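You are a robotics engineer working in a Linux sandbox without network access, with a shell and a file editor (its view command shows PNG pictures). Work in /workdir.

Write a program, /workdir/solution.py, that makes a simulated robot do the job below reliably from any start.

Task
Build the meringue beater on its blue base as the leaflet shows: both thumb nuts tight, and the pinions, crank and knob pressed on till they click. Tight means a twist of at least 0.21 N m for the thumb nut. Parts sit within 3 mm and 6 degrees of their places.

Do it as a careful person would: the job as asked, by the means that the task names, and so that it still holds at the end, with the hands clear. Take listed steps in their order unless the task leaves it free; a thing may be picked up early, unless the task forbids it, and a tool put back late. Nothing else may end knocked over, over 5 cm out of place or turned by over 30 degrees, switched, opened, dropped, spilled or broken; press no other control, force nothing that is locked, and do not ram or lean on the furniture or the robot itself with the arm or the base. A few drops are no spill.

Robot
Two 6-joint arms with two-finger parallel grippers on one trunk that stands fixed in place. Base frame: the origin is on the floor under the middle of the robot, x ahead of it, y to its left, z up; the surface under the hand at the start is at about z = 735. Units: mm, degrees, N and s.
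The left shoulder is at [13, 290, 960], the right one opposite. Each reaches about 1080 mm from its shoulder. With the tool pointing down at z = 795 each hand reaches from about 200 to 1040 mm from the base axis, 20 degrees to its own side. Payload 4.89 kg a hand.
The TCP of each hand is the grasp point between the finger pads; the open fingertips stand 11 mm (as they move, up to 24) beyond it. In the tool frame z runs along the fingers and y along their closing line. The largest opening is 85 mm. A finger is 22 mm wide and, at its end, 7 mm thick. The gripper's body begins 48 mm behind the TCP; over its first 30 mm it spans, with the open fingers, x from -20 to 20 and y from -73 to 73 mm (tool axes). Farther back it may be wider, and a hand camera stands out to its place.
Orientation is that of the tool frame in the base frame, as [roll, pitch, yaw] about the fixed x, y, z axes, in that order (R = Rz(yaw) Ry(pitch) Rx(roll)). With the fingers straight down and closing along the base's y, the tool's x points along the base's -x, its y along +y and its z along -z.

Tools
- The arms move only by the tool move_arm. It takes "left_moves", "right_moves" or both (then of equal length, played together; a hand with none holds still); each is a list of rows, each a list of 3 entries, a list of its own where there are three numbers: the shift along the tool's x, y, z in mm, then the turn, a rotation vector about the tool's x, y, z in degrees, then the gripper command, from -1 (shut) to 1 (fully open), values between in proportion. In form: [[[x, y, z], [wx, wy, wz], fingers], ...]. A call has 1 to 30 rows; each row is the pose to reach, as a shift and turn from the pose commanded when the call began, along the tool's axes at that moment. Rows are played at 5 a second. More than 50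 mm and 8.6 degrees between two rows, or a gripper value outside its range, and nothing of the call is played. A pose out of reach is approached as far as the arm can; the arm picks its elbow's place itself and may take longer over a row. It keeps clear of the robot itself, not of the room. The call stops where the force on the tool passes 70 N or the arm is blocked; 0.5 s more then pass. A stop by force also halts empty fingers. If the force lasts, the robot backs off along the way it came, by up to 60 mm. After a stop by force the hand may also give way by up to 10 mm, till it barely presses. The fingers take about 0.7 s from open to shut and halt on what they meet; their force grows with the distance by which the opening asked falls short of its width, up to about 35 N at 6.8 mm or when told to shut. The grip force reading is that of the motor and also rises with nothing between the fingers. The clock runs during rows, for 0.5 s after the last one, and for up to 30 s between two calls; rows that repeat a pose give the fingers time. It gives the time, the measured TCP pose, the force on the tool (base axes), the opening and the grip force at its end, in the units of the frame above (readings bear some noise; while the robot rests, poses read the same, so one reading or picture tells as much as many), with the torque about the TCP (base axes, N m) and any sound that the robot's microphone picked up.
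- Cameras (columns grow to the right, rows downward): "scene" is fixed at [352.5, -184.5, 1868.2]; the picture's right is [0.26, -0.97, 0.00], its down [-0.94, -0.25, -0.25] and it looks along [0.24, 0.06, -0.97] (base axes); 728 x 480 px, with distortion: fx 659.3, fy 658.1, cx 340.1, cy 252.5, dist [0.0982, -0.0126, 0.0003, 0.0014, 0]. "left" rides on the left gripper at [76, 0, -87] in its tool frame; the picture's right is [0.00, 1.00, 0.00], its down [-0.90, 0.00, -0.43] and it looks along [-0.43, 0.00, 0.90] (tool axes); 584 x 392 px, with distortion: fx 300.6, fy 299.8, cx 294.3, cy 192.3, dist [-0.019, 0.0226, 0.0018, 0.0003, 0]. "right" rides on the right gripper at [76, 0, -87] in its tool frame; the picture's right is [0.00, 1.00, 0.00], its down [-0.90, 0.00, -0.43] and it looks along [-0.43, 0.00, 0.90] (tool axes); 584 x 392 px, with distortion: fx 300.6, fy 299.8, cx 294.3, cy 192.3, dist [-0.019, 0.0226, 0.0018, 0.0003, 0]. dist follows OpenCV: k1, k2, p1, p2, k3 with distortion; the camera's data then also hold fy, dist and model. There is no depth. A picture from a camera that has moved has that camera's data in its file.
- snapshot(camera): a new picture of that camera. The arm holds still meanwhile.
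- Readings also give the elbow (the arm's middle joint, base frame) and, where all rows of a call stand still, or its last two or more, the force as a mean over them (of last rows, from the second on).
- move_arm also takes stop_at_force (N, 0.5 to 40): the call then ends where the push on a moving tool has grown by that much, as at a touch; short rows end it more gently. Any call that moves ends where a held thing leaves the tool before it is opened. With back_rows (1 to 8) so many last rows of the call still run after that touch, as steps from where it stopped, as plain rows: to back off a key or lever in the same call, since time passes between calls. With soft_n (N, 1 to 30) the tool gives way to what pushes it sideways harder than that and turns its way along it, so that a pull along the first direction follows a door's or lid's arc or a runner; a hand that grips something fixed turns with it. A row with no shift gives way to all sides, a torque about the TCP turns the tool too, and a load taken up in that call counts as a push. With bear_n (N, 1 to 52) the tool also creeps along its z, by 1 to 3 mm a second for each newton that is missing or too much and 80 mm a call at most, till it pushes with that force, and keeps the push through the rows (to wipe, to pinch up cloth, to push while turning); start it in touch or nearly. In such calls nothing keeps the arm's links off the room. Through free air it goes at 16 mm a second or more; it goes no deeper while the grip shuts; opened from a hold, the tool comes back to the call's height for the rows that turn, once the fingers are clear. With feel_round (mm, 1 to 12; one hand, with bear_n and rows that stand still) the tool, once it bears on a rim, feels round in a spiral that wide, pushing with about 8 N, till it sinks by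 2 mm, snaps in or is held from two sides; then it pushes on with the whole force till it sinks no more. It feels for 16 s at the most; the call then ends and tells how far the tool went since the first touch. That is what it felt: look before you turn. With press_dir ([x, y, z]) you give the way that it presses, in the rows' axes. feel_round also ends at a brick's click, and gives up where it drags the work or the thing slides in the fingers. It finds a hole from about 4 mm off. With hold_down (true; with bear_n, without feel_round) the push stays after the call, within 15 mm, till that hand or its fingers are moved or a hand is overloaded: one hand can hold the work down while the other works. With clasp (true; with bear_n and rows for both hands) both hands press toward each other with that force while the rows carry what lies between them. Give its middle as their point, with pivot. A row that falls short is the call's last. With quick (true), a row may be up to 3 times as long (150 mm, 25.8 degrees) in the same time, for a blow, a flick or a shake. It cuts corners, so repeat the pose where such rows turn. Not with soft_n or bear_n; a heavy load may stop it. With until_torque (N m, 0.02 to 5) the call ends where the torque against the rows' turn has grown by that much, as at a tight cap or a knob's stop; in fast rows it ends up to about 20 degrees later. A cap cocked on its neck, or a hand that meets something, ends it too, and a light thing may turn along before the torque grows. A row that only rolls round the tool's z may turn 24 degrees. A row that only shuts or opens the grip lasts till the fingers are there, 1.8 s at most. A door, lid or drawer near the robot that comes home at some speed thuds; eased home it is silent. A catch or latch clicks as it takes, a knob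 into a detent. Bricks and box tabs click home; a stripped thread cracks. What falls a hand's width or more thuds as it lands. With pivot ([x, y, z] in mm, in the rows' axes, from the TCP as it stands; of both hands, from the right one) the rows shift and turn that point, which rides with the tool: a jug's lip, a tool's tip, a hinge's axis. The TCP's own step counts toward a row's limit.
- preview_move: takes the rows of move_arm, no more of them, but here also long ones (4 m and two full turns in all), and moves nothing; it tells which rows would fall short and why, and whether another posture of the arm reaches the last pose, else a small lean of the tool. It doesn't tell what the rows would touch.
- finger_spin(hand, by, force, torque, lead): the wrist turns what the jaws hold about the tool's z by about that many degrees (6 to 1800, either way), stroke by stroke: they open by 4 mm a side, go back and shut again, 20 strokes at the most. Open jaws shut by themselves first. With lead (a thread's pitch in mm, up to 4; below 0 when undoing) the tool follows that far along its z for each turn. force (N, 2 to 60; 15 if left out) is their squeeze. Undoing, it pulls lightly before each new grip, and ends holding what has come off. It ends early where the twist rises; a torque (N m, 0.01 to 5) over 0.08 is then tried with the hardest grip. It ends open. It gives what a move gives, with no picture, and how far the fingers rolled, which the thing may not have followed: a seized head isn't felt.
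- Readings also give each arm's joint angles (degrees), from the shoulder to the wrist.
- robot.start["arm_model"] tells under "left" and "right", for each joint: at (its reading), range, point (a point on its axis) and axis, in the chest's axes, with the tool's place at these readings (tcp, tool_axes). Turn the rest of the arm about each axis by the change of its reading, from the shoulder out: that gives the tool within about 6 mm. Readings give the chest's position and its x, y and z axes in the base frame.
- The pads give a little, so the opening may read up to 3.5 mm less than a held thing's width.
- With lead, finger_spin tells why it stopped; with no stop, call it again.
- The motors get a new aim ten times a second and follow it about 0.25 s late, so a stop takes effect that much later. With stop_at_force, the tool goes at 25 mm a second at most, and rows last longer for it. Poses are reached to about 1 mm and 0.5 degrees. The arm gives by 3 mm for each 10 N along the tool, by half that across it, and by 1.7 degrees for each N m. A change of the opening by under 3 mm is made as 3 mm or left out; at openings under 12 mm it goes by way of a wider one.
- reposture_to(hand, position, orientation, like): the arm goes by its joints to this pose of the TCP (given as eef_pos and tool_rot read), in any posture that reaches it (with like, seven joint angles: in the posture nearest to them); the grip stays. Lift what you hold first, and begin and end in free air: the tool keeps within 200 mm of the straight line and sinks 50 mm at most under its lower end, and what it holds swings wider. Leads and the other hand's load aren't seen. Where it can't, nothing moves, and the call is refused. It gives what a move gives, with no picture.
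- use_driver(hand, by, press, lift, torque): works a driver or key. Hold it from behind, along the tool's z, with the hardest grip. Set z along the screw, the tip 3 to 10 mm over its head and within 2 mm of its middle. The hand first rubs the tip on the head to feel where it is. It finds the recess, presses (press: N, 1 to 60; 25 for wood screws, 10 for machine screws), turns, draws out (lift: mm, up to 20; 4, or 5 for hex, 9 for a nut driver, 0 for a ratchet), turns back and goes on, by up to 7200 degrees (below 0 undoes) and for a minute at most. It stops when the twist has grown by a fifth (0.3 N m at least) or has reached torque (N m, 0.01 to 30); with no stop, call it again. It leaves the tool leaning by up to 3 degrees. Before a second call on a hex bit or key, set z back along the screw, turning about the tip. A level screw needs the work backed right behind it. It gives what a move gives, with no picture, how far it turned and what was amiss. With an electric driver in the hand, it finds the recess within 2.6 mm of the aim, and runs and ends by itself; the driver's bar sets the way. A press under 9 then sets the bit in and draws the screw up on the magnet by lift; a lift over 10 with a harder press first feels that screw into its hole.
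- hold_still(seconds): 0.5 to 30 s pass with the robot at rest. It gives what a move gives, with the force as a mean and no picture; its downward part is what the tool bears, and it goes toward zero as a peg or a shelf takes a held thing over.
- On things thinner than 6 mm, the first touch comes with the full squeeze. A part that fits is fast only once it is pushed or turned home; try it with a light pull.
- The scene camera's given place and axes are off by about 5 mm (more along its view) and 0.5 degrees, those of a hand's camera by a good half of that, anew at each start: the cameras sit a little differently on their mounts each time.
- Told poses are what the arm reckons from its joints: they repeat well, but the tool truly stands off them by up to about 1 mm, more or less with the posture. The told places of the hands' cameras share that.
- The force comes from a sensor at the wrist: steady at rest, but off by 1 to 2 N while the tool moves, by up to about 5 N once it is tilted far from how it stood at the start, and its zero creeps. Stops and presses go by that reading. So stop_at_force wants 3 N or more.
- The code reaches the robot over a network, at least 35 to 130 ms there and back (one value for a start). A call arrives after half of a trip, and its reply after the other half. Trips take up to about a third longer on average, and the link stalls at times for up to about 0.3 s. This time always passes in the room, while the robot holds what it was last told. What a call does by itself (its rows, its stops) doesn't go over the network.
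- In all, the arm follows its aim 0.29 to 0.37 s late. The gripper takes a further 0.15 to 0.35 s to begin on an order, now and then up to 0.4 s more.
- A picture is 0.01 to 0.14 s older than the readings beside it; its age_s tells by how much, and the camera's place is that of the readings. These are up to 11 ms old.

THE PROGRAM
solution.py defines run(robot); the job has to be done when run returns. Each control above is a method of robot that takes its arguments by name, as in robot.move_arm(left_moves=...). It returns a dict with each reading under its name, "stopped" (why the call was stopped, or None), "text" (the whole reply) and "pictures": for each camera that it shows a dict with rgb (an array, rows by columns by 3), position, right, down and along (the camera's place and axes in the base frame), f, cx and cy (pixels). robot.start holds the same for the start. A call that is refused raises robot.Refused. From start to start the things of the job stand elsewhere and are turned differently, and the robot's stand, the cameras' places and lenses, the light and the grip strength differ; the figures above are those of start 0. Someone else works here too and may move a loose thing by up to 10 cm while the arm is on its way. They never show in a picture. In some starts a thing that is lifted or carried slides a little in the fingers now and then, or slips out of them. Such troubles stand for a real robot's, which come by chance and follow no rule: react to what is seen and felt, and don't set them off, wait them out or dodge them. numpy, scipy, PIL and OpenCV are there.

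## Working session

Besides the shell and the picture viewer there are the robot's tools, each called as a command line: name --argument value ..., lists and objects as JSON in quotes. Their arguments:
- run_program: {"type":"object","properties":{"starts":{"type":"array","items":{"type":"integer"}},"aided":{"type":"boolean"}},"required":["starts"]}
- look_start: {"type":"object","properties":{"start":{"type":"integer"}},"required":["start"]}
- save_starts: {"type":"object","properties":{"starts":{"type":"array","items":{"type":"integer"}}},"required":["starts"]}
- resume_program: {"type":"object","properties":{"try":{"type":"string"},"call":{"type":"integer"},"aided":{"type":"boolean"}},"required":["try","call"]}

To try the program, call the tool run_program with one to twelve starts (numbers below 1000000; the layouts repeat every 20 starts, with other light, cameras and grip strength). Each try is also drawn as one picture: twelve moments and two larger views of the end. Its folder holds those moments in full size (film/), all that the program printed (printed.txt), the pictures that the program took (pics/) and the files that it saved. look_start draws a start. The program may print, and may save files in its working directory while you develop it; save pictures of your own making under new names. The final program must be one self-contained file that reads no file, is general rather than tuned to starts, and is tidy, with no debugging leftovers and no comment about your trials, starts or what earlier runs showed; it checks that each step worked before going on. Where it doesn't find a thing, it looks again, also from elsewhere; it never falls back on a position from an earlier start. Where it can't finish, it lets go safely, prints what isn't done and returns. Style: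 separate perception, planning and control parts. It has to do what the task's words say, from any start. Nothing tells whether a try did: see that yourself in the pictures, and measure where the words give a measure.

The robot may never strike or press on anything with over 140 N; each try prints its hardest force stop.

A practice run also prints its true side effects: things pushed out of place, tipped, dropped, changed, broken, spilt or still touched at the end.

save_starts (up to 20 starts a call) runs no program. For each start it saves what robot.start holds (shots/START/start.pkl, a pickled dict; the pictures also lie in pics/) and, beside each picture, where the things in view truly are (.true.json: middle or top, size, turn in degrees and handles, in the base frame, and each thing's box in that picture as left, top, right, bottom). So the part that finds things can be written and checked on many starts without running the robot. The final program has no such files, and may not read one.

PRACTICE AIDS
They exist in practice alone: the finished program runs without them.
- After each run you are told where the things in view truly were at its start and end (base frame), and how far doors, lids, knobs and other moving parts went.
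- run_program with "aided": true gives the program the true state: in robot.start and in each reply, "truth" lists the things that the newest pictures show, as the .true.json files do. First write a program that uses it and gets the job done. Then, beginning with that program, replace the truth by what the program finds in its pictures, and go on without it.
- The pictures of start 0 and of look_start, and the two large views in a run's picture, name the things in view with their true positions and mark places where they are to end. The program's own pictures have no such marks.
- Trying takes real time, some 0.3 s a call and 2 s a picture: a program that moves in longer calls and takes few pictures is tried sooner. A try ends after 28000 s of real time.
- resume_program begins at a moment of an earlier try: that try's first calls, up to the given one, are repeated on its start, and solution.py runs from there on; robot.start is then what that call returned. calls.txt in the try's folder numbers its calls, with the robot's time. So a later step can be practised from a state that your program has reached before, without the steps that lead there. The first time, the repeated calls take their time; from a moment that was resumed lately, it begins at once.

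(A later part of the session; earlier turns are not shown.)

run_program --starts '[104,105,106,107,109,110,112,114]' --aided true

```text
start 104: the program ran to its end; ended at 1334 s after 596 calls; force stops 0; side effects: none; picture: runs/019_start104/film.png
truly, at the start (base frame, mm): beater base middle [700.0, -33.0, 829.0], turned -91.0 degrees; beater jar middle [513.0, 371.0, 791.0], turned 79.0 degrees; jar seal middle [679.0, 190.0, 741.0], turned -88.0 degrees; gear deck middle [736.0, -310.0, 752.0], turned -85.0 degrees; beater whisk middle [490.0, 217.0, 805.0], turned 7.0 degrees; beater whisk middle [696.0, 372.0, 805.0], turned -41.0 degrees; red drive gear middle [447.0, -35.0, 763.0], turned 51.0 degrees; gear bridge middle [615.0, -299.0, 754.0], turned -84.0 degrees; brass pinion middle [461.0, -156.0, 743.0], turned 165.0 degrees; brass pinion middle [531.0, 143.0, 743.0], turned -9.0 degrees; thumb nut middle [420.0, -211.0, 743.0], turned -52.0 degrees; thumb nut middle [462.0, -336.0, 743.0], turned 21.0 degrees; beater crank middle [570.0, -52.0, 744.0], turned 33.0 degrees; wooden crank knob middle [568.0, 22.0, 746.0], turned -5.0 degrees; bridge rest middle [609.0, -299.0, 743.0], turned -84.0 degrees; gear block middle [537.0, -225.0, 744.0], turned -90.0 degrees
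truly, at the end (base frame, mm): beater base middle [700.0, -33.0, 829.0], turned -91.0 degrees; beater jar middle [700.0, -33.0, 806.0], turned 37.0 degrees; jar seal middle [700.0, -33.0, 861.0], turned -86.0 degrees; gear deck middle [701.0, -33.0, 884.0], turned -91.0 degrees; beater whisk middle [690.0, -12.0, 829.0], turned -7.0 degrees; beater whisk middle [689.0, -54.0, 829.0], turned -154.0 degrees; red drive gear middle [721.0, -34.0, 897.0], turned 14.0 degrees; gear bridge middle [658.0, -190.0, 738.0], turned -43.0 degrees; brass pinion middle [689.0, -54.0, 891.0], turned -177.0 degrees; brass pinion middle [690.0, -12.0, 891.0], turned -27.0 degrees; thumb nut middle [420.0, -211.0, 743.0], turned -52.0 degrees; thumb nut middle [462.0, -336.0, 743.0], turned 21.0 degrees; beater crank middle [570.0, -52.0, 744.0], turned 33.0 degrees; wooden crank knob middle [568.0, 22.0, 746.0], turned -5.0 degrees
Trouble: the bridge slipped out of the fingers.
Trouble: the fingers missed the bridge.
Trouble: the bridge cannot be taken that way.
Trouble: the bridge cannot be found or taken.
Trouble: the bridge cannot be found or taken.
Trouble: the bridge cannot be found or taken.
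Trouble: the bridge cannot be found or taken.
Trouble: the bridge cannot be found or taken.
Trouble: the bridge cannot be found or taken.
Trouble: the bridge cannot be found or taken.
Gave up: the bridge cannot be found or taken.
Not done: bridge, left thumb nut, right thumb nut, crank, knob.
sim 1334s cpu 154s pics 158

start 105: the program ran to its end; ended at 1511 s after 562 calls; force stops 0; side effects: none; picture: runs/019_start105/film.png
truly, at the start (base frame, mm): beater base middle [806.0, -86.0, 829.0], turned -83.0 degrees; beater jar middle [647.0, 317.0, 791.0], turned 111.0 degrees; jar seal middle [835.0, 111.0, 741.0], turned -99.0 degrees; gear deck middle [888.0, -359.0, 752.0], turned -84.0 degrees; beater whisk middle [710.0, 170.0, 805.0], turned -161.0 degrees; beater whisk middle [878.0, 35.0, 759.0], turned 52.0 degrees; red drive gear middle [516.0, -167.0, 763.0], turned 131.0 degrees; gear bridge middle [781.0, -340.0, 754.0], turned -90.0 degrees; brass pinion middle [694.0, -72.0, 743.0], turned -25.0 degrees; brass pinion middle [607.0, -138.0, 743.0], turned 130.0 degrees; thumb nut middle [648.0, -388.0, 743.0], turned 168.0 degrees; thumb nut middle [580.0, -39.0, 743.0], turned 38.0 degrees; beater crank middle [575.0, -287.0, 744.0], turned 88.0 degrees; wooden crank knob middle [670.0, 92.0, 746.0], turned 74.0 degrees; bridge rest middle [775.0, -340.0, 743.0], turned -90.0 degrees; gear block middle [687.0, -275.0, 744.0], turned -90.0 degrees
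truly, at the end (base frame, mm): beater base middle [806.0, -86.0, 829.0], turned -82.0 degrees; beater jar middle [806.0, -86.0, 806.0], turned 73.0 degrees; jar seal middle [806.0, -86.0, 861.0], turned 80.0 degrees; gear deck middle [806.0, -86.0, 884.0], turned -83.0 degrees; beater whisk middle [792.0, -67.0, 829.0], turned -48.0 degrees; beater whisk middle [798.0, -108.0, 829.0], turned -1.0 degrees; red drive gear middle [826.0, -83.0, 897.0], turned 126.0 degrees; gear bridge middle [817.0, -84.0, 904.0], turned -82.0 degrees; brass pinion middle [798.0, -108.0, 891.0], turned 23.0 degrees; brass pinion middle [792.0, -67.0, 891.0], turned 85.0 degrees; thumb nut middle [795.0, -5.0, 915.0], turned 178.0 degrees; thumb nut middle [817.0, -167.0, 915.0], turned -70.0 degrees; beater crank middle [830.0, -106.0, 924.0], turned -79.0 degrees; wooden crank knob middle [835.0, -131.0, 937.0], turned -146.0 degrees
Trouble: the fingers met something on their way in.
Trouble: the whisk slipped out of the fingers.
The beater is built.
sim 1511s cpu 139s pics 150

start 106: the program ran to its end; ended at 1265 s after 448 calls; force stops 0; side effects: none; picture: runs/019_start106/film.png
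truly, at the start (base frame, mm): beater base middle [768.0, -48.0, 829.0], turned -144.0 degrees; beater jar middle [700.0, 138.0, 791.0], turned -90.0 degrees; jar seal middle [840.0, 151.0, 741.0], turned -96.0 degrees; gear deck middle [840.0, -285.0, 752.0], turned -90.0 degrees; beater whisk middle [697.0, 286.0, 805.0], turned -106.0 degrees; beater whisk middle [708.0, 385.0, 805.0], turned 117.0 degrees; red drive gear middle [519.0, -230.0, 763.0], turned 137.0 degrees; gear bridge middle [731.0, -290.0, 754.0], turned -90.0 degrees; brass pinion middle [583.0, -94.0, 743.0], turned -179.0 degrees; brass pinion middle [637.0, 294.0, 743.0], turned 56.0 degrees; thumb nut middle [512.0, -93.0, 743.0], turned -149.0 degrees; thumb nut middle [529.0, 17.0, 743.0], turned 1.0 degrees; beater crank middle [571.0, -355.0, 744.0], turned 76.0 degrees; wooden crank knob middle [551.0, 180.0, 746.0], turned -138.0 degrees; gear block middle [637.0, -225.0, 744.0], turned -90.0 degrees; bridge rest middle [725.0, -290.0, 743.0], turned -90.0 degrees
truly, at the end (base frame, mm): beater base middle [768.0, -48.0, 829.0], turned -144.0 degrees; beater jar middle [769.0, -48.0, 806.0], turned -99.0 degrees; jar seal middle [769.0, -48.0, 861.0], turned 143.0 degrees; gear deck middle [768.0, -48.0, 884.0], turned -145.0 degrees; beater whisk middle [779.0, -26.0, 829.0], turned -147.0 degrees; beater whisk middle [744.0, -50.0, 829.0], turned 156.0 degrees; red drive gear middle [780.0, -64.0, 897.0], turned 79.0 degrees; gear bridge middle [775.0, -57.0, 904.0], turned -144.0 degrees; brass pinion middle [744.0, -50.0, 891.0], turned -180.0 degrees; brass pinion middle [779.0, -26.0, 891.0], turned -25.0 degrees; thumb nut middle [835.0, 0.0, 915.0], turned -157.0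 degrees; thumb nut middle [702.0, -95.0, 915.0], turned -51.0 degrees; beater crank middle [760.0, -78.0, 924.0], turned -146.0 degrees; wooden crank knob middle [739.0, -92.0, 937.0], turned 157.0 degrees
The beater is built.
sim 1265s cpu 103s pics 110

start 107: the program ran to its end; ended at 1277 s after 448 calls; force stops 0; side effects: none; picture: runs/019_start107/film.png
truly, at the start (base frame, mm): beater base middle [762.0, -101.0, 829.0], turned 170.0 degrees; beater jar middle [454.0, 202.0, 791.0], turned 58.0 degrees; jar seal middle [763.0, 97.0, 741.0], turned -6.0 degrees; gear deck middle [836.0, -299.0, 752.0], turned -86.0 degrees; beater whisk middle [805.0, 375.0, 805.0], turned -165.0 degrees; beater whisk middle [598.0, 8.0, 805.0], turned 146.0 degrees; red drive gear middle [598.0, -400.0, 763.0], turned -153.0 degrees; gear bridge middle [707.0, -349.0, 754.0], turned -88.0 degrees; brass pinion middle [686.0, 195.0, 743.0], turned 157.0 degrees; brass pinion middle [534.0, -252.0, 743.0], turned -104.0 degrees; thumb nut middle [551.0, -173.0, 743.0], turned -75.0 degrees; thumb nut middle [555.0, -121.0, 743.0], turned -63.0 degrees; beater crank middle [603.0, -188.0, 744.0], turned -87.0 degrees; wooden crank knob middle [617.0, 277.0, 746.0], turned 68.0 degrees; bridge rest middle [702.0, -349.0, 743.0], turned -88.0 degrees; gear block middle [637.0, -275.0, 744.0], turned -90.0 degrees
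truly, at the end (base frame, mm): beater base middle [762.0, -101.0, 829.0], turned 170.0 degrees; beater jar middle [763.0, -101.0, 806.0], turned -11.0 degrees; jar seal middle [763.0, -101.0, 861.0], turned -28.0 degrees; gear deck middle [763.0, -101.0, 884.0], turned 170.0 degrees; beater whisk middle [745.0, -85.0, 829.0], turned 82.0 degrees; beater whisk middle [786.0, -92.0, 829.0], turned 145.0 degrees; red drive gear middle [759.0, -120.0, 897.0], turned -54.0 degrees; gear bridge middle [761.0, -112.0, 904.0], turned 170.0 degrees; brass pinion middle [745.0, -85.0, 891.0], turned 85.0 degrees; brass pinion middle [786.0, -92.0, 891.0], turned -132.0 degrees; thumb nut middle [682.0, -87.0, 915.0], turned -109.0 degrees; thumb nut middle [843.0, -115.0, 915.0], turned -153.0 degrees; beater crank middle [736.0, -116.0, 924.0], turned 170.0 degrees; wooden crank knob middle [711.0, -112.0, 937.0], turned 155.0 degrees
Trouble: the jar has moved.
The beater is built.
sim 1277s cpu 94s pics 115

start 109: the program ran to its end; ended at 1189 s after 431 calls; force stops 0; side effects: none; picture: runs/019_start109/film.png
truly, at the start (base frame, mm): beater base middle [811.0, -37.0, 829.0], turned -80.0 degrees; beater jar middle [523.0, 72.0, 791.0], turned 25.0 degrees; jar seal middle [754.0, 163.0, 741.0], turned -91.0 degrees; gear deck middle [836.0, -302.0, 752.0], turned 85.0 degrees; beater whisk middle [681.0, 56.0, 805.0], turned 113.0 degrees; beater whisk middle [607.0, 338.0, 805.0], turned 139.0 degrees; red drive gear middle [641.0, -146.0, 763.0], turned 88.0 degrees; gear bridge middle [715.0, -299.0, 754.0], turned -89.0 degrees; brass pinion middle [649.0, 38.0, 743.0], turned 136.0 degrees; brass pinion middle [593.0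, -41.0, 743.0], turned 153.0 degrees; thumb nut middle [552.0, -199.0, 743.0], turned -2.0 degrees; thumb nut middle [493.0, -146.0, 743.0], turned 168.0 degrees; beater crank middle [619.0, -359.0, 744.0], turned -32.0 degrees; wooden crank knob middle [450.0, 207.0, 746.0], turned 44.0 degrees; bridge rest middle [710.0, -299.0, 743.0], turned -89.0 degrees; whisk rack middle [785.0, 305.0, 800.0], turned -90.0 degrees
truly, at the end (base frame, mm): beater base middle [811.0, -37.0, 829.0], turned -80.0 degrees; beater jar middle [811.0, -38.0, 806.0], turned 19.0 degrees; jar seal middle [811.0, -38.0, 861.0], turned -93.0 degrees; gear deck middle [812.0, -37.0, 884.0], turned -80.0 degrees; beater whisk middle [797.0, -19.0, 829.0], turned 71.0 degrees; beater whisk middle [804.0, -60.0, 829.0], turned 115.0 degrees; red drive gear middle [831.0, -34.0, 897.0], turned 10.0 degrees; gear bridge middle [823.0, -35.0, 904.0], turned -80.0 degrees; brass pinion middle [804.0, -60.0, 891.0], turned -168.0 degrees; brass pinion middle [797.0, -19.0, 891.0], turned 102.0 degrees; thumb nut middle [826.0, -118.0, 915.0], turned -83.0 degrees; thumb nut middle [797.0, 44.0, 915.0], turned -141.0 degrees; beater crank middle [835.0, -57.0, 924.0], turned -80.0 degrees; wooden crank knob middle [839.0, -82.0, 937.0], turned -95.0 degrees
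The beater is built.
sim 1189s cpu 91s pics 106

start 110: the program ran to its end; ended at 1353 s after 475 calls; force stops 0; side effects: none; picture: runs/019_start110/film.png
truly, at the start (base frame, mm): beater base middle [654.0, -58.0, 829.0], turned -91.0 degrees; beater jar middle [575.0, 158.0, 791.0], turned -88.0 degrees; jar seal middle [745.0, 157.0, 741.0], turned -97.0 degrees; gear deck middle [738.0, -290.0, 752.0], turned -86.0 degrees; beater whisk middle [763.0, 336.0, 805.0], turned -19.0 degrees; beater whisk middle [817.0, 218.0, 805.0], turned 123.0 degrees; red drive gear middle [429.0, -380.0, 763.0], turned -58.0 degrees; gear bridge middle [623.0, -293.0, 754.0], turned -90.0 degrees; brass pinion middle [771.0, 18.0, 743.0], turned -7.0 degrees; brass pinion middle [551.0, -9.0, 743.0], turned -47.0 degrees; thumb nut middle [416.0, 202.0, 743.0], turned -32.0 degrees; thumb nut middle [421.0, -203.0, 743.0], turned 62.0 degrees; beater crank middle [502.0, -339.0, 744.0], turned -85.0 degrees; wooden crank knob middle [532.0, -145.0, 746.0], turned -107.0 degrees; gear block middle [537.0, -225.0, 744.0], turned -90.0 degrees; whisk rack middle [685.0, 305.0, 800.0], turned -90.0 degrees
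truly, at the end (base frame, mm): beater base middle [654.0, -58.0, 829.0], turned -91.0 degrees; beater jar middle [654.0, -58.0, 806.0], turned -119.0 degrees; jar seal middle [654.0, -58.0, 861.0], turned -164.0 degrees; gear deck middle [654.0, -58.0, 884.0], turned -91.0 degrees; beater whisk middle [642.0, -79.0, 829.0], turned -115.0 degrees; beater whisk middle [643.0, -37.0, 829.0], turned 65.0 degrees; red drive gear middle [674.0, -58.0, 897.0], turned -60.0 degrees; gear bridge middle [666.0, -58.0, 904.0], turned -91.0 degrees; brass pinion middle [643.0, -37.0, 891.0], turned 35.0 degrees; brass pinion middle [642.0, -79.0, 891.0], turned -75.0 degrees; thumb nut middle [655.0, 24.0, 915.0], turned -53.0 degrees; thumb nut middle [653.0, -140.0, 915.0], turned 113.0 degrees; beater crank middle [673.0, -82.0, 924.0], turned -92.0 degrees; wooden crank knob middle [673.0, -107.0, 937.0], turned 163.0 degrees
The beater is built.
sim 1353s cpu 107s pics 112

start 112: the program ran to its end; ended at 1088 s after 493 calls; force stops 0; side effects: none; picture: runs/019_start112/film.png
truly, at the start (base frame, mm): beater base middle [682.0, -56.0, 829.0], turned -87.0 degrees; beater jar middle [468.0, 53.0, 791.0], turned 98.0 degrees; jar seal middle [744.0, 152.0, 741.0], turned -102.0 degrees; gear deck middle [738.0, -295.0, 752.0], turned -94.0 degrees; beater whisk middle [464.0, 276.0, 805.0], turned -80.0 degrees; beater whisk middle [667.0, 191.0, 805.0], turned 107.0 degrees; red drive gear middle [401.0, -252.0, 763.0], turned -173.0 degrees; gear bridge middle [615.0, -290.0, 754.0], turned -93.0 degrees; brass pinion middle [788.0, -82.0, 743.0], turned -123.0 degrees; brass pinion middle [512.0, -83.0, 743.0], turned 50.0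 degrees; thumb nut middle [559.0, 54.0, 743.0], turned -89.0 degrees; thumb nut middle [380.0, -92.0, 743.0], turned 124.0 degrees; beater crank middle [478.0, -317.0, 744.0], turned 7.0 degrees; wooden crank knob middle [484.0, 402.0, 746.0], turned 22.0 degrees; whisk rack middle [685.0, 305.0, 800.0], turned -90.0 degrees; bridge rest middle [609.0, -290.0, 743.0], turned -93.0 degrees
truly, at the end (base frame, mm): beater base middle [682.0, -56.0, 829.0], turned -87.0 degrees; beater jar middle [682.0, -56.0, 806.0], turned 90.0 degrees; jar seal middle [681.0, -55.0, 861.0], turned 173.0 degrees; gear deck middle [682.0, -56.0, 884.0], turned -87.0 degrees; beater whisk middle [670.0, -36.0, 829.0], turned -100.0 degrees; beater whisk middle [672.0, -77.0, 829.0], turned 99.0 degrees; red drive gear middle [702.0, -54.0, 897.0], turned -117.0 degrees; gear bridge middle [660.0, -285.0, 738.0], turned -92.0 degrees; brass pinion middle [672.0, -77.0, 891.0], turned 120.0 degrees; brass pinion middle [670.0, -36.0, 891.0], turned 101.0 degrees; thumb nut middle [559.0, 54.0, 743.0], turned -89.0 degrees; thumb nut middle [380.0, -92.0, 743.0], turned 124.0 degrees; beater crank middle [478.0, -317.0, 744.0], turned 7.0 degrees; wooden crank knob middle [484.0, 402.0, 746.0], turned 22.0 degrees
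Trouble: the bridge slipped out of the fingers.
Trouble: the bridge cannot be found or taken.
Trouble: the bridge cannot be found or taken.
Trouble: the bridge cannot be found or taken.
Trouble: the bridge cannot be found or taken.
Trouble: the bridge cannot be found or taken.
Trouble: the bridge cannot be found or taken.
Trouble: the bridge cannot be found or taken.
Trouble: the bridge cannot be found or taken.
Trouble: the bridge cannot be found or taken.
Gave up: the bridge cannot be found or taken.
Not done: bridge, left thumb nut, right thumb nut, crank, knob.
sim 1088s cpu 154s pics 177

start 114: the program ran to its end; ended at 1551 s after 566 calls; force stops 0; side effects: none; picture: runs/019_start114/film.png
truly, at the start (base frame, mm): beater base middle [577.0, -109.0, 829.0], turned 162.0 degrees; beater jar middle [631.0, 69.0, 791.0], turned -100.0 degrees; jar seal middle [784.0, 74.0, 741.0], turned -72.0 degrees; gear deck middle [791.0, -269.0, 752.0], turned -95.0 degrees; beater whisk middle [751.0, 28.0, 755.0], turned 166.0 degrees; beater whisk middle [528.0, 154.0, 805.0], turned 73.0 degrees; red drive gear middle [674.0, -501.0, 763.0], turned 167.0 degrees; gear bridge middle [681.0, -331.0, 754.0], turned -93.0 degrees; brass pinion middle [786.0, -36.0, 743.0], turned 14.0 degrees; brass pinion middle [472.0, -341.0, 743.0], turned 158.0 degrees; thumb nut middle [516.0, -235.0, 743.0], turned -4.0 degrees; thumb nut middle [520.0, 61.0, 743.0], turned -176.0 degrees; beater crank middle [538.0, -350.0, 744.0], turned 179.0 degrees; wooden crank knob middle [706.0, 377.0, 746.0], turned 144.0 degrees; gear block middle [587.0, -275.0, 744.0], turned -90.0 degrees; whisk rack middle [735.0, 255.0, 800.0], turned -90.0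 degrees
truly, at the end (base frame, mm): beater base middle [577.0, -109.0, 829.0], turned 162.0 degrees; beater jar middle [578.0, -109.0, 806.0], turned -102.0 degrees; jar seal middle [578.0, -109.0, 861.0], turned -100.0 degrees; gear deck middle [577.0, -109.0, 884.0], turned 162.0 degrees; beater whisk middle [561.0, -92.0, 829.0], turned -63.0 degrees; beater whisk middle [601.0, -105.0, 829.0], turned 101.0 degrees; red drive gear middle [570.0, -128.0, 897.0], turned -109.0 degrees; gear bridge middle [573.0, -120.0, 904.0], turned 162.0 degrees; brass pinion middle [601.0, -105.0, 891.0], turned -4.0 degrees; brass pinion middle [561.0, -92.0, 891.0], turned 137.0 degrees; thumb nut middle [499.0, -84.0, 915.0], turned -68.0 degrees; thumb nut middle [655.0, -135.0, 915.0], turned -109.0 degrees; beater crank middle [547.0, -120.0, 924.0], turned 161.0 degrees; wooden crank knob middle [523.0, -112.0, 936.0], turned 82.0 degrees
Trouble: the knob does not go in.
The beater is built.
sim 1550s cpu 135s pics 134
```

```bash
cd /workdir; for s in 104 112; do echo == $s; awk '/CARRY bridge/{f=1} f==1' runs/019_start$s/log.txt | cut -c1-170 | head -42; done
```

```text
== 104
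 502.5 CARRY bridge R lean 0 cost 11 from [ 615.8 -299. ] to seat
 512.5    p61 detect bridge 1.84/0.93@615,-299 1.20/0.53@617,-294 1.04/0.45@615,-298
 516.9    p62 refit [-0.1  0.4 -0.2] [0.  0.1 0. ] [ 603.7 -300.    16. ] h-83.9 t0.1
 523.9   took bridge lean 0 r [ 615.  -298.1  770.4] w47.5 F[ 0.1 -0.7  0.5] load [ 603.6 -299.6   15.9] h-83.9 t0.1
 528.7    HEARD thud
 528.7    STOP stopped in row 10 (right hand): the held thing left the tool; the commanded pose is now the measured one 
 528.7 TROUBLE the bridge slipped out of the fingers
 528.7 recover
 528.7   let go r [ 688.9 -143.   992. ] w0.0 F[-0.5 -0.6  0.1] load [ 677.2 -143.8  237.6] h-88.3 t0.4
 536.9    p64 detect bridge 1.41/0.80@678,-171 1.06/0.44@682,-169 0.94/0.35@678,-170
 544.2    p66 detect bridge 1.40/0.78@679,-171 0.96/0.35@687,-173 0.93/0.33@680,-172
 554.1    p68 detect bridge 1.42/0.78@678,-171 0.95/0.36@676,-168 0.93/0.31@686,-174
 554.1 CARRY bridge R lean 15 cost 17 from [ 678.1 -170.8] to seat
 569.1    p70 detect bridge 1.41/0.77@678,-171 0.96/0.33@686,-173 0.83/0.24@685,-174
 574.8    p71 refit [ 0.5 -0.5 -0.2] [ 0.  -0.   0.3] [ 688.2 -164.4   16. ] h124.2 t0.0
 582.2 TROUBLE the fingers missed the bridge
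 582.2 recover
 587.2 CARRY bridge R lean 15 cost 21 from [ 679.  -171.5] to seat
 604.1    p73 detect bridge 1.87/0.93@658,-189 1.41/0.59@661,-191 1.05/0.47@659,-190
 604.1 TROUBLE the bridge cannot be taken that way
 604.1 recover
 612.5    p75 detect bridge 1.86/0.93@659,-190 1.34/0.55@659,-190 1.04/0.47@660,-190
 623.7    p77 detect bridge 1.85/0.92@658,-190 1.35/0.57@659,-190 1.05/0.47@659,-190
 634.8    p79 detect bridge 1.86/0.93@659,-190 1.29/0.51@659,-190 1.05/0.48@659,-190
 646.0    p81 detect bridge 1.87/0.93@659,-190 1.32/0.54@658,-190 1.05/0.48@659,-190
 657.1    p83 detect bridge 1.86/0.93@658,-190 1.33/0.55@658,-190 1.05/0.48@659,-190
 668.3    p85 detect bridge 1.86/0.93@659,-190 1.31/0.52@658,-190 1.05/0.48@659,-190
 668.3 TROUBLE the bridge cannot be found or taken
 668.3 recover
 680.2    p87 detect bridge 1.84/0.92@658,-190 1.21/0.44@657,-190 1.02/0.45@659,-190
 693.0    p89 detect bridge 1.87/0.93@658,-190 1.16/0.40@658,-190 1.02/0.45@659,-190
 706.0    p91 detect bridge 1.84/0.92@658,-190 1.21/0.45@657,-190 1.02/0.44@659,-190
 718.9    p93 detect bridge 1.86/0.92@658,-190 1.21/0.45@658,-190 1.02/0.45@659,-190
 731.8    p95 detect bridge 1.87/0.93@658,-190 1.14/0.39@658,-190 1.02/0.45@659,-190
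 744.7    p97 detect bridge 1.85/0.92@658,-190 1.19/0.43@658,-190 1.02/0.44@659,-190
 744.7 TROUBLE the bridge cannot be found or taken
 744.7 recover
 761.5    p99 detect bridge 1.88/0.94@659,-189 1.08/0.37@652,-180 1.04/0.45@659,-189
 786.1    OFF [ 2.4  1.7 -1.7] [ 647.3 -200.1  880.4] 24 time: 786.1|left_eef_pos: [647.3, -200.1, 880.4]|left_tool_rot: [179.7, 0.2, 44.4]|left_ft_force: [-0.7, -0.2, 1.
 788.1    p101 detect bridge 1.89/0.94@659,-189 1.05/0.34@657,-191 1.03/0.45@659,-189
 801.1    OFF [-1.   2.8  1.3] [ 667.8 -182.1  877.5] 15 time: 801.1|left_eef_pos: [310.5, 450.2, 1080.2]|left_tool_rot: [-179.7, -0.1, -180.0]|left_ft_force: [0.3, -0.1,
 812.6    OFF [ 0.1 -1.2  2.8] [ 649.6 -197.2  876. ] 24 time: 812.6|left_eef_pos: [649.6, -197.2, 876.0]|left_tool_rot: [-179.6, -0.2, 44.5]|left_ft_force: [0.1, -0.7, 0
== 112
 492.8 CARRY bridge R lean 0 cost 10 from [ 614.8 -290. ] to seat
 502.8    p61 detect bridge 1.83/0.93@615,-290 1.15/0.49@617,-284 1.05/0.46@614,-289
 507.7    p62 refit [ 0.1  0.1 -0.1] [ 0. -0.  0.] [ 603.1 -289.1   16.1] h-92.7 t0.1
 515.3   took bridge lean 0 r [ 614.5 -289.   770.1] w47.5 F[-0.6 -0.3  0.5] load [ 603.2 -289.    16. ] h-92.7 t0.0
 519.3    STOP stopped in row 6 (right hand): the held thing left the tool; the commanded pose is now the measured one 
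 519.3 TROUBLE the bridge slipped out of the fingers
 519.3 recover
 519.3   let go r [ 629.5 -264.9  990.4] w11.5 F[-0.5 -0.3  0.1] load [ 617.8 -265.   236.4] h-92.2 t0.4
 531.1    p64 detect bridge 1.84/0.92@660,-284 1.44/0.66@656,-287 0.91/0.34@657,-274
 539.8    p66 detect bridge 1.85/0.93@660,-285 1.51/0.69@659,-281 0.97/0.39@656,-278
 550.9    p68 detect bridge 1.85/0.93@660,-285 1.49/0.64@658,-289 0.92/0.38@654,-302
 561.1    p70 detect bridge 1.85/0.93@660,-285 1.47/0.62@657,-282 0.93/0.39@654,-301
 568.7    p72 detect bridge 1.88/0.93@660,-284 1.43/0.63@659,-289 0.93/0.40@654,-301
 578.7    p74 detect bridge 1.87/0.93@660,-284 1.45/0.64@659,-287 0.93/0.39@654,-301
 588.9    p76 detect bridge 1.87/0.94@660,-284 1.43/0.63@659,-290 0.93/0.39@654,-300
 598.7    p78 detect bridge 1.88/0.94@660,-284 1.45/0.63@658,-289 0.93/0.39@654,-300
 608.6    p80 detect bridge 1.87/0.93@660,-284 1.44/0.64@658,-289 1.04/0.46@660,-284
 608.6 TROUBLE the bridge cannot be found or taken
 608.6 recover
 619.2    p82 detect bridge 1.88/0.93@660,-284 1.26/0.49@659,-289 1.03/0.46@660,-284
 630.6    p84 detect bridge 1.88/0.93@660,-284 1.27/0.50@661,-286 0.92/0.35@656,-269
 642.2    p86 detect bridge 1.87/0.93@660,-284 1.34/0.55@660,-286 0.92/0.35@656,-270
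 653.7    p88 detect bridge 1.88/0.93@660,-284 1.27/0.50@659,-289 0.92/0.35@656,-269
 665.1    p90 detect bridge 1.88/0.93@660,-284 1.21/0.45@661,-286 1.03/0.46@660,-284
 676.5    p92 detect bridge 1.88/0.93@660,-284 1.29/0.52@659,-289 1.03/0.46@659,-284
 676.5 TROUBLE the bridge cannot be found or taken
 676.5 recover
 687.2    p94 detect bridge 1.87/0.93@660,-285 1.37/0.59@660,-282 0.92/0.35@656,-271
 699.6    p96 detect bridge 1.84/0.93@660,-284 1.47/0.62@655,-288 1.07/0.49@660,-284
 707.0    p98 detect bridge 1.88/0.93@660,-285 1.28/0.51@660,-283 1.03/0.46@659,-284
 716.8    p100 detect bridge 1.87/0.93@660,-285 1.31/0.53@660,-282 1.02/0.45@659,-284
 726.5    p102 detect bridge 1.88/0.93@660,-285 1.26/0.49@660,-282 0.92/0.35@656,-269
 738.8    p104 detect bridge 1.86/0.93@660,-284 1.49/0.64@659,-287 0.92/0.38@654,-301
 738.8 TROUBLE the bridge cannot be found or taken
 738.8 recover
 746.5    p106 detect bridge 1.88/0.93@660,-284 1.26/0.49@661,-282 1.03/0.46@659,-284
 756.6    p108 detect bridge 1.88/0.94@660,-285 1.27/0.50@660,-282 1.02/0.45@659,-284
 767.9    p110 detect bridge 1.86/0.93@660,-284 1.50/0.64@657,-286 0.94/0.36@655,-274
 776.4    p112 detect bridge 1.88/0.94@660,-285 1.27/0.50@660,-283 1.03/0.46@659,-284
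 786.0    p114 detect bridge 1.88/0.93@660,-285 1.32/0.54@660,-282 1.03/0.46@659,-284
 797.2    p116 detect bridge 1.86/0.93@660,-284 1.50/0.64@657,-286 0.93/0.36@655,-274
 797.2 TROUBLE the bridge cannot be found or taken
```

```bash
cd /workdir && cat src/45_moves.py && cat w.py dv.py
```

```text
# ----------------------------------------------------------------------------
# Planning, part 2: which hand takes a part how, and where it is set down between
# ----------------------------------------------------------------------------

REGRIP_COST = 7.0


@dataclass(eq=False)
class Spot:
    """A pose for a part, and the height from which it is lowered there."""
    pose: np.ndarray
    rise: float = 20.0
    seat: bool = False
    risk: float = 0.0
    settled: np.ndarray = None      # the pose that it falls into, where that is another one


@dataclass(eq=False)
class Move:
    """One carry of a part."""
    cost: float
    body: Body
    arm: Arm
    grip: Grip
    pick: np.ndarray
    spot: Spot


def cheapest(moves):
    return min((move for move in moves if move and np.isfinite(move.cost)), key=lambda move: move.cost, default=None)


def stance(scene, arm, body, spot, grip, ignore=()):
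    """The cost and the tool pose of the best way to hold a part at a spot, or (inf, None)."""
    spins = np.arange(0, 360, 15) if body.kind.round or grip.width == 0 else (0,)
    tools = np.array([spot.pose @ turn(z=spin) for spin in spins]) @ inverse(grip.held)
    lifted = [shift(z=spot.rise * t) @ tools for t in (0.5, 1)]
    usable = arm.reaches(arm.coordinates(tools)) & arm.reaches(arm.coordinates(lifted[1])) & (tools[:, 2, 2] < -0.4)
    tools, lifted = tools[usable], [poses[usable] for poses in lifted]
    if not len(tools):
        return np.inf, None
    ignore = [body, *ignore]
    ways = [(tools @ shift(z=-back), grip.opening) for back in (STRAIGHT / 2, STRAIGHT)]
    ways += [(arm.nearest(tools @ shift(z=-back)), grip.opening) for back in (2 * STRAIGHT, BACK_OFF)]
    ways += [(tools @ shift(z=fingertip(grip.width) - fingertip(grip.opening)), grip.opening), (tools, grip.width)]
    ways += [(poses, grip.width) for poses in lifted]
    found = np.array([gaps(scene, arm, poses, opening, ignore) for poses, opening in ways])
    things, bench = found[:, 0].min(0), found[:, 1].min(0)
    costs = (arm.effort(arm.coordinates(lifted[1])) + np.degrees(np.arccos(-tools[:, 2, 2].clip(-1, 1))) / 25
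             + 8 * np.maximum(1 - things / 14, 0) ** 2 + np.maximum(1 - things / FAR, 0) + distrust(scene, tools))
    costs[(things < 0.5) | (bench < 0.7)] = np.inf
    if not np.isfinite(costs).any():
        return np.inf, None
    return costs.min() + spot.seat * grip.lean / 12, tools[costs.argmin()]


def lifts_freely(scene, body, ignore=()):
    """Whether no loose part lies on a body, or stands where it would be brushed on the way up."""
    heights = np.r_[6, 12, np.arange(20, 150, 8)]
    points = spread(np.array([shift(z=height) for height in heights]), load_balls(body.kind, body.pose))
    others = [b for b in scene.bodies if b is not body and b not in ignore and b.loose]
    return (gaps_to(others, points, np.zeros(points.shape[1])) > np.where(heights < 20, 0, 4)).all()


def free_places(scene, body, count=3):
    """Roomy points of the bench, within easy reach of both hands and apart from each other."""
    grid = np.array([(x, y, BENCH_Z) for x in np.arange(360, 900, 20.0) for y in np.arange(-420, 421, 20.0)])
    columns = grid[:, None] + np.outer([4, 12, 20, 50, 120], UP)
    room = scene.bench.to_edge(grid) - 30
    for other in scene.bodies:
        if other is not body:
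            room = np.minimum(room, other.distance(columns.reshape(-1, 3)).reshape(len(grid), -1).min(1))
    low, high = body.kind.shape.bounds
    room = room - (high - low)[:2].max() / 2
    merit = np.where(room > 25, np.minimum(room, 90) - 0.12 * norm(grid[:, :2] - (560, 0)), -np.inf)
    places = []
    while len(places) < count and np.isfinite(merit.max()):
        places.append(grid[merit.argmax()])
        merit[norm(grid - places[-1]) < 150] = -np.inf
    return places


def bench_spots(scene, body):
    """Where and how a part could be set down to be taken anew."""
    spots, shape = [], body.kind.shape
    for place, rest in product(free_places(scene, body), body.kind.rests):
        turns = (0,) if body.kind.round and tilt(rest.pose) < 10 else (0, 90, 180, 270)
        for angle, tip in product(turns, rest.tips) if rest.risk is not None else ():
            settled = shift(*place) @ turn(z=angle) @ rest.pose
            raised = shift(z=-apply(turn(x=tip), shape.skin)[:, 2].min()) @ turn(x=tip)
            spots.append(Spot(settled @ raised, risk=rest.risk, settled=settled if tip else None))
    return spots


def next_move(scene, arms, body, seat, aside=False, ignore=()):
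    """The first carry of the cheapest series that brings a part to its seat, or None.
    With `aside`, that first carry ends on the bench."""
    if not lifts_freely(scene, body, ignore):
        return None
    holds = [(arm, grip) for arm in arms for grip in body.kind.grips]

    def table(spot):
        return np.array([stance(scene, arm, body, spot, grip, ignore)[0] + grip.risk / 2 for arm, grip in holds])

    here = Spot(body.pose)
    picks = table(here)
    if not np.isfinite(picks).any():
        return None
    spots, tables, onward = [seat], [table(seat)], np.zeros(1)
    if aside or (picks + tables[0]).min() > REGRIP_COST + 4:
        spots += bench_spots(scene, body)
        tables += [table(spot) for spot in spots[1:]]
        leaving = [t if spot.settled is None else table(Spot(spot.settled)) for t, spot in zip(tables, spots)]
        carries = (np.array(leaving)[:, None] + np.array(tables)).min(2)
        carries += np.array([REGRIP_COST + spot.risk for spot in spots])[:, None]
        onward = np.r_[0, np.full(len(spots) - 1, 1000.0 if aside else np.inf)]
        for _ in range(2):
            onward = np.minimum(onward, (carries + onward).min(1))
        if aside:
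            onward[0] = np.inf
    costs = picks + np.array(tables) + onward[:, None]
    if not np.isfinite(costs).any():
        return None
    spot, hold = np.unravel_index(costs.argmin(), costs.shape)
    arm, grip = holds[hold]
    return Move(costs.min(), body, arm, grip, stance(scene, arm, body, here, grip, ignore)[1], spots[spot])


def blocker(scene, arms, body, seat):
    """The loose part that has to be moved before this one can be brought to its seat, or None."""
    near = [other for other in scene.bodies if other is not body and other.loose]
    near.sort(key=lambda other: other.distance(apply(body.pose, body.kind.shape.skin)).min())
    for count in range(1, 4):
        if next_move(scene, arms, body, seat, ignore=near[:count]):
            return near[count - 1]
    return None


def move_aside(scene, arms, body):
    """A carry that takes a part to a free place on the bench, or None."""
    step = next(step for step in STEPS if step.kind is body.kind)
    return next_move(scene, arms, body, Spot(scene.base.pose @ shift(*step.seat), step.rise, seat=True), aside=True)


def plan_step(scene, arms, step):
    """The next carry toward a step of the leaflet, or None."""
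    seat = Spot(scene.seat(step), step.rise, seat=True)
    parts = [body for body in scene.all(step.kind) if body.loose]
    blockers = filter(None, (blocker(scene, arms, body, seat) for body in parts))
    return (cheapest(next_move(scene, arms, body, seat) for body in parts)
            or cheapest(move_aside(scene, arms, body) for body in blockers))


def hemmed_in(scene, arms):
    """The parts that would be hard to take once the beater has grown beside them."""
    result = []
    for body in scene.bodies:
        turns = [index for index, step in enumerate(STEPS) if step.kind is body.kind]
        if turns and norm((body.middle - scene.base.middle)[:2]) < 220:
            later = copy(scene)
            later.bodies = [other for other in scene.bodies if not other.loose]
            later.bodies += [Body(step.kind, scene.base.pose @ shift(*step.seat)) for step in STEPS[:turns[-1]]]
            if all(stance(later, arm, body, Spot(body.pose), grip)[0] > 8 for arm in arms for grip in body.kind.grips):
                result.append(body)
    return result


def out_of_reach(arms, base):
    """How far the base's pose puts the farthest press or turn beyond the reach of an upright hand."""
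    tools = np.array([base @ shift(*step.seat) @ shift(z=step.rise + 2) @ inverse(grip.held)
                      for step in STEPS for grip in (step.press, step.screw) if grip])
    return np.min([norm(arm.coordinates(tools)[:, 1:3]) - arm.STRETCH for arm in arms], axis=0).max()


def tow_goal(scene, arms):
    """The nearest pose of the base in which all of the beater is within reach."""
    for distance, angle in product(range(4, 150, 2), (0, 15, -15, 30, -30, 45, -45)):
        goal = shift(*apply(turn(z=angle), (-distance, 0, 0))) @ scene.base.pose
        if out_of_reach(arms, goal) < -4:
            break
    return goal


def plan_tow(scene, arms, goal):
    """A pull on the post that is farthest from its place at the goal, or on the leading one; or None."""
    base, moves = scene.base, []
    for arm, grip in product(arms, BASE.grips):
        post, tool = apply(base.pose, grip.point), base.pose @ inverse(grip.held)
        way = (apply(goal, grip.point) - post) * (1, 1, 0)
        spot = Spot(shift(*way) @ base.pose, rise=0)
        if abs(tool[:3, 1] @ unit(way)) > 0.8 and gaps(scene, arm, tool[None], grip.opening)[0] > 2:
            cost = stance(scene, arm, base, Spot(base.pose), grip)[0] + stance(scene, arm, base, spot, grip)[0]
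            moves.append(Move(cost - norm(way) - 0.1 * (post - base.middle) @ unit(way), base, arm, grip, tool, spot))
    return cheapest(moves)


def plan_hold(scene, arms, step, choice):
    """The best of the given grips on a part that is on the beater, with its arm and tool pose; or None."""
    body, moves = scene.built[step.name], []
    spot = Spot(shift(*body.pose[:3, 3]) @ turn(z=heading(body.pose)), rise=5, seat=True)
    for arm, grip in product(arms, choice):
        cost, tool = stance(scene, arm, body, spot, grip, [scene.built.get(step.host)])
        moves.append(Move(cost + grip.risk, body, arm, grip, tool, spot))
    return cheapest(moves)
"""w.py RUN n[:kind[:half]] ... [-n no overlay] : view logged pictures"""
from dv import *
import sys
a=[x for x in sys.argv[1:] if x[0]!='-']; ims=[]; run=a[0]; size=330 if len(a)>5 else 400
for x in a[1:]:
    if 'start' in x: run=x; continue
    f=x.split(':'); v=rp(run,int(f[0]))
    if len(f)==1: im=show(v,[] if '-n' in sys.argv else v.scene.bodies,size=size)
    else:
        bs=[b for b in v.scene.bodies if b.kind.name.startswith(f[1])]; b=min(bs,key=lambda b:norm(b.middle-v.tool[:3,3]))
        im=show(v,[] if '-n' in sys.argv else [b],float(f[2]) if len(f)>2 else b.kind.shape.size*.7,size=size,c=b.middle,others=v.scene.bodies)
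    ims.append(im)
w=max(i.shape[1] for i in ims); ims=[np.pad(i,((0,0),(0,w-i.shape[1]),(0,0))) for i in ims]
grid(ims,min(len(ims),2 if w>size else 3 if len(ims)>4 else 4))
"""dev: load the sources + drawing helpers"""
import os; os.environ.setdefault('OMP_NUM_THREADS','1'); os.environ.setdefault('OPENBLAS_NUM_THREADS','1')
import pickle, glob, time, json, build
_src=build.source(); open('/workdir/tmp/src_all.py','w').write(_src)
exec(compile(_src,'/workdir/tmp/src_all.py','exec'))
np.set_printoptions(precision=2,suppress=True,linewidth=170)
def tool_of(s,h): return pose(s[h+'_eef_pos'],Rotation.from_euler('xyz',s[h+'_tool_rot'],degrees=True).as_matrix())
def load_views(files):
    R=[pickle.load(open(f,'rb')) for f in files]; out=[]; M={}
    for h in ('left','right'):
        sh=[r['pictures'][h] for r in R if h in r['pictures'] and r['state'][h+'_width']>84]
        if sh: M[h]=find_mount(sh)[0]
    for f,r in zip(files,R):
        h,p=list(r['pictures'].items())[0]; T=tool_of(r['state'],h)
        v=Picture(p,T,M[h],r['state'][h+'_width']); v.name=f.split('/')[-1][:-4]; v.truth=r.get('truth'); v.hand=h; out.append(v)
    return out
def show(v,bodies,half=None,size=400,c=None,gain=1.2,others=(),label=''):
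    if half is None:
        s=-size/v.height; M=np.array([[s,0,-s*v.width],[0,s,size]]); dims=(int(-s*v.width),size)
    else:
        c=bodies[0].middle if c is None else np.array(c,float); u=v.project(c); d=(c-v.eye)@v.camera[:3,2]
        s=-size/(2*half*v.data['f']/d); M=np.array([[s,0,size/2-s*u[0]],[0,s,size/2-s*u[1]]]); dims=(size,size)
    im=np.clip(cv2.warpAffine(v.data['rgb'][:,:,::-1],M,dims,flags=cv2.INTER_CUBIC)*gain,0,255).astype(np.uint8)
    for b in bodies:
        P,_=outline_in(v,b.kind,b.pose,[o for o in list(bodies)+list(others) if o is not b],2000)
        for q in v.project(apply(b.pose,P))*s+M[:,2]: cv2.circle(im,tuple(np.round(q*8).astype(int)),6,(0,255,0),-1,cv2.LINE_AA,3)
    cv2.putText(im,getattr(v,'name','')+' '+label,(3,14),0,0.45,(0,255,255),1)
    return im
def grid(ims,n,out='/workdir/tmp/a.png'):
    ims=list(ims)
    while len(ims)%n: ims.append(np.zeros_like(ims[0]))
    cv2.imwrite(out,np.vstack([np.hstack(ims[i:i+n]) for i in range(0,len(ims),n)]))
def pv(f):
    r=pickle.load(open(f if f.endswith('.pkl') else f+'.pkl','rb')); h,p=list(r['pictures'].items())[0]; T=tool_of(r['state'],h)
    v=Picture(p,T,inverse(T)@r['camera'],r['state'][h+'_width']); v.name=f.split('/')[-1]; v.hand=h; v.tool=T; return v
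def last(): return sorted(glob.glob('/workdir/runs/*'))[-1]+'/'
def survey_views(s):
    d=glob.glob(f'/workdir/runs/01[12]_start{20+s}')[0]
    return load_views([f'{d}/{h}{k}.pkl' for h in ('left','right') for k in range(3)])
def ortho(V,level,area,cell=1.0):
    x,y=np.meshgrid(np.arange(area[2],area[0],-cell),np.arange(area[3],area[1],-cell),indexing='ij'); P=np.dstack([x,y,np.full_like(x,735+level)]); out=[]
    for v in V:
        px=v.project(P); out.append(np.clip(v.sample(v.image,px)*v.contains(px)[...,None]*1.1,0,255).astype(np.uint8)[...,::-1])
    return out
KINDS={k.name:k for k in (BASE,JAR,SEAL,DECK,WHISK,PINION,GEAR,BRIDGE,NUT,CRANK,KNOB,RACK,BLOCK,BRIDGE_REST,LEAFLET)}
def saved_bodies(s): return [Body(KINDS[n],T) for n,T in pickle.load(open(f'/workdir/tmp/scene{s}.pkl','rb'))[2]]
def rp(run,n):
    """picture n of a run, with the belief at that time"""
    d=glob.glob(f'/workdir/runs/*{run}')[-1] if not run.startswith('/') else run
    d=sorted(glob.glob(f'/workdir/runs/*{run}'))[-1]
    r=pickle.load(open(f'{d}/p{n:03d}.pkl','rb')); data=dict(r['data'],rgb=cv2.imdecode(r['png'],1))
    v=Picture(data,r['tool'],r['mount'],r['width']); v.name=f'p{n}'; v.truth=r['truth']; v.hand=r['hand']; v.held=r['held']; v.t=r['t']
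    sc=Scene(); sc.bench=Bench(*r['bench']); sc.bodies=[Body(KINDS[k],T,b) for k,T,b in r['bodies']]; sc.built={k:sc.bodies[i] for k,i in r['built'].items()}
    v.scene=sc; v.load=None if r['load'] is None else sc.bodies[r['load']]
    return v
```

```bash
cd /workdir && python3 w.py 019_start104 66:bridge:150 75:bridge:150 019_start112 66:bridge:150 70:bridge:150 && sed -n 1,150p src/20_parts.py
```

```text
# ----------------------------------------------------------------------------
# The things of the job. A part's frame has its origin under its axis, with z
# up, x along the line of the posts and y toward the back as it sits in the
# finished beater.
# ----------------------------------------------------------------------------

BENCH_Z = 735.0
POST_X = 82.0
WHISK_X, WHISK_Y = 21.0, -12.0
GEAR_Y = 19.7
CRANK_THROW = 48.0
RACK_HOLE_X = 34.0
PAD_WIDTH, PAD_LENGTH, PAD_THICKNESS = 22.0, 37.5, 7.5
FULL_OPENING = 85.2


def fingertip(opening):
    """How far the fingertips stand beyond the TCP."""
    return float(np.interp(opening, [0, 10, 21, 32, 43, 54, 64, 75, 85.3],
                           [24.1, 24.4, 24.2, 23.4, 22.1, 20.2, 17.8, 14.6, 10.9]))


@dataclass(eq=False)
class Grip:
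    """A way to hold a part."""
    held: np.ndarray        # the part's pose in the tool frame
    point: tuple            # of the part, between the pads
    width: float
    opening: float          # of the jaws on the way in and out
    lean: float             # of the tool, from the part's axis
    risk: float

    def spun(self, held):
        """The same grip on a round part that is turned about its axis."""
        return replace(self, held=held, point=apply(inverse(held) @ self.held, self.point))


def grips(point, width, depths, closing=90.0, room=16.0, flips=(0,), risk=0.0, axis=np.eye(4)):
    """Grips on a point of a part. depths: for each lean, how far the point lies inside the fingertips.
    axis: turns the direction from which the leans count."""
    result = []
    for flip, (lean, depth) in product(flips, depths.items()):
        for signed in sorted({lean, -lean}):
            tool = shift(*point) @ axis @ turn(z=closing - 90 + flip) @ turn(y=180 + signed)
            tool = tool @ shift(z=depth - fingertip(width))
            result.append(Grip(inverse(tool), point, width, min(width + room, FULL_OPENING), lean, risk))
    return result


@dataclass(eq=False)
class Rest:
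    """A way in which a part stays on the bench."""
    pose: np.ndarray        # above a point of the bench
    level: float            # the height at which its colour shows
    period: float = 360.0   # it looks the same after this turn; 0 where it is round
    risk: float = None      # of setting it down this way; None where that is never done
    depth: float = 1.0      # how far above `level` it adds to the coloured patch
    tips: tuple = (0,)      # it falls into this rest when let go at these angles about its x axis


@dataclass(eq=False)
class Kind:
    name: str
    shape: Shape
    colour: str
    rests: list
    sure: float             # the score from which a sighting of it is believed
    count: int = 1
    round: bool = False
    grips: list = field(default_factory=list)


def lying(shape, roll):
    """The pose in which a shape rests on the bench once it is turned by `roll`."""
    x, y, _ = apply(roll, shape.middle)
    return shift(-x, -y, -apply(roll, shape.skin)[:, 2].min()) @ roll


def teeth(count, root, tip):
    middle = (root + tip) / 2
    tooth = np.array([(root, -1.58), (middle, -1.58), (tip, -0.8), (tip, 0.8), (middle, 1.58), (root, 1.58)])
    return np.vstack([tooth @ turn(z=360 * k / count)[:2, :2].T for k in range(count)])


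def base_kind():
    shape = Shape(3.0).extruded(hull(*[(i * 80, j * 40, 26) for i in (1, -1) for j in (1, -1)]), 3, 14.8)
    shape.turned([(52.4, 14.8), (55, 14.8), (55, 20.6), (52.4, 20.6)], rims=(1, 2, 3), sides=False)
    for x in (POST_X, -POST_X):
        shape.turned([(0, 14.8), (10, 14.8), (9, 20.7), (6.9, 20.7), (6.9, 132), (3.9, 132), (3.9, 186.8),
                      (2.8, 188), (0, 188)], rims=(1, 2, 4, 6), x=x)
    by_post = [grip for x, closing in product((POST_X, -POST_X), (0, 45, 90, 135))
               for grip in grips((x, 0, 42), 13.8, {44: 6}, closing, flips=(0, 180))]
    return Kind('base', shape, 'blue', [Rest(pose(), 14, 180)], 1.15, grips=by_post)


def jar_kind():
    shape = Shape(3.0).turned([(0, 0), (49.5, 0), (50, 112), (47.5, 112), (47, 4), (0, 4)], sides=False)
    for z, radius in ((30.6, 49.5), (55.6, 49.5), (81.7, 49.5), (110.5, 49.5)):
        shape.line(circle(0, 0, radius), z)
    return Kind('jar', shape, 'glass', [Rest(pose(), 110.5, 0, 0)], 0.52, round=True,
                grips=grips((0, 48.1, 100), 4, {0: 14, 15: 14, 30: 14}, room=22, flips=(0, 180)))


def seal_kind():
    shape = Shape(2.5).turned([(45.5, 7), (50.5, 7), (50.5, 0), (53, 0), (53, 12), (45.5, 12)],
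                              rims=(0, 3, 4, 5))
    return Kind('seal', shape, 'red', [Rest(pose(), 11, 0, 0)], 1.05, round=True,
                grips=grips((0, 48.6, 9), 8.8, {0: 6.5, 15: 4.5}, room=13, flips=(0, 180)))


def deck_kind():
    outline = hull((POST_X, 0, 13), (-POST_X, 0, 13), (0, 0, 56.5))
    shape = Shape(2.5).extruded(outline, 0, 8, [(x, WHISK_Y, 17.5) for x in (WHISK_X, -WHISK_X)])
    for x in (POST_X, -POST_X):
        shape.turned([(5.7, 8), (10.5, 8), (10.5, 34), (5.7, 34)], rims=(1, 2, 3), x=x)
    shape.turned([(5.2, 8), (8.3, 8), (8.3, 18), (5.2, 18)], rims=(1, 2, 3), y=GEAR_Y)
    return Kind('deck', shape, 'blue', [Rest(pose(), 7, risk=0)], 1.15,
                grips=grips((0, WHISK_Y, 4), 14.5, {0: 2.5}, closing=0, room=9, flips=(0, 180))
                + grips((0, GEAR_Y, 14), 16.6, {0: 4.5, 20: 1}, flips=(0, 180), risk=6))


def whisk_kind():
    shape = Shape(1.5).turned([(0, 0), (6, 1), (13, 14), (15, 27), (13.7, 39), (3, 68), (0, 68)], sides=False)
    shape.turned([(0, 68), (2.5, 68), (2.5, 107.5), (15.3, 107.5), (16.6, 109), (16.6, 115.5), (20.1, 115.5),
                  (20.1, 118.3), (7, 118.3), (7, 123.3), (4, 123.3), (4, 138.6), (2.8, 140), (0, 140)],
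                 rims=(3, 6, 7, 8, 9, 11))
    rests = [Rest(pose(), 117, 0, 15), Rest(lying(shape, turn(y=86.7)), 20, risk=1),
             Rest(lying(shape, turn(y=93)), 24)]
    return Kind('whisk', shape, 'grey', rests, 0.95, 2, True,
                grips((0, 0, 132), 8, {0: 7, 15: 6, 30: 3.8, 42: 1.9})
                + grips((0, 0, 88), 5, {87: 12, 107: 11}, risk=1))


def pinion_kind():
    shape = Shape(0.8).extruded(teeth(11, 7.7, 12.35), 0, 10, [(0, 0, 4.7)])
    shape.turned([(4.7, 10), (8, 10), (8, 16), (4.7, 16)], rims=(2, 3))
    return Kind('pinion', shape, 'yellow', [Rest(pose(), 9, 360 / 11, 0)], 0.6, 2, True,
                grips((0, 0, 9), 21, {0: 7, 15: 4.5, 30: 2}))


def gear_kind():
    holes = [(x, y, 4.5) for x, y in circle(0, 0, 15.47, 6)]
    shape = Shape(1.2).extruded(teeth(30, 25.25, 28.9), 15.4, 24.2, holes)
    shape.turned([(0, 0), (4, 0), (4, 15.4), (0, 15.4)])
    shape.turned([(0, 24.2), (5.5, 24.2), (5.5, 41.6), (3.53, 42.6), (3.53, 55), (2.5, 56), (0, 56)], rims=(1, 2, 4))
    rests = [Rest(pose(), 23, 60, 8), Rest(lying(shape, turn(y=31.8)), 8, risk=2, depth=26),
             Rest(lying(shape, turn(y=129)), 6, depth=42)]
    return Kind('gear', shape, 'red', rests, 0.6, round=True,
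                grips=grips((0, 0, 35), 11, {0: 8.5, 15: 6, 30: 3.8}) + grips((0, 0, 41), 11, {85: 10}, risk=2))
```

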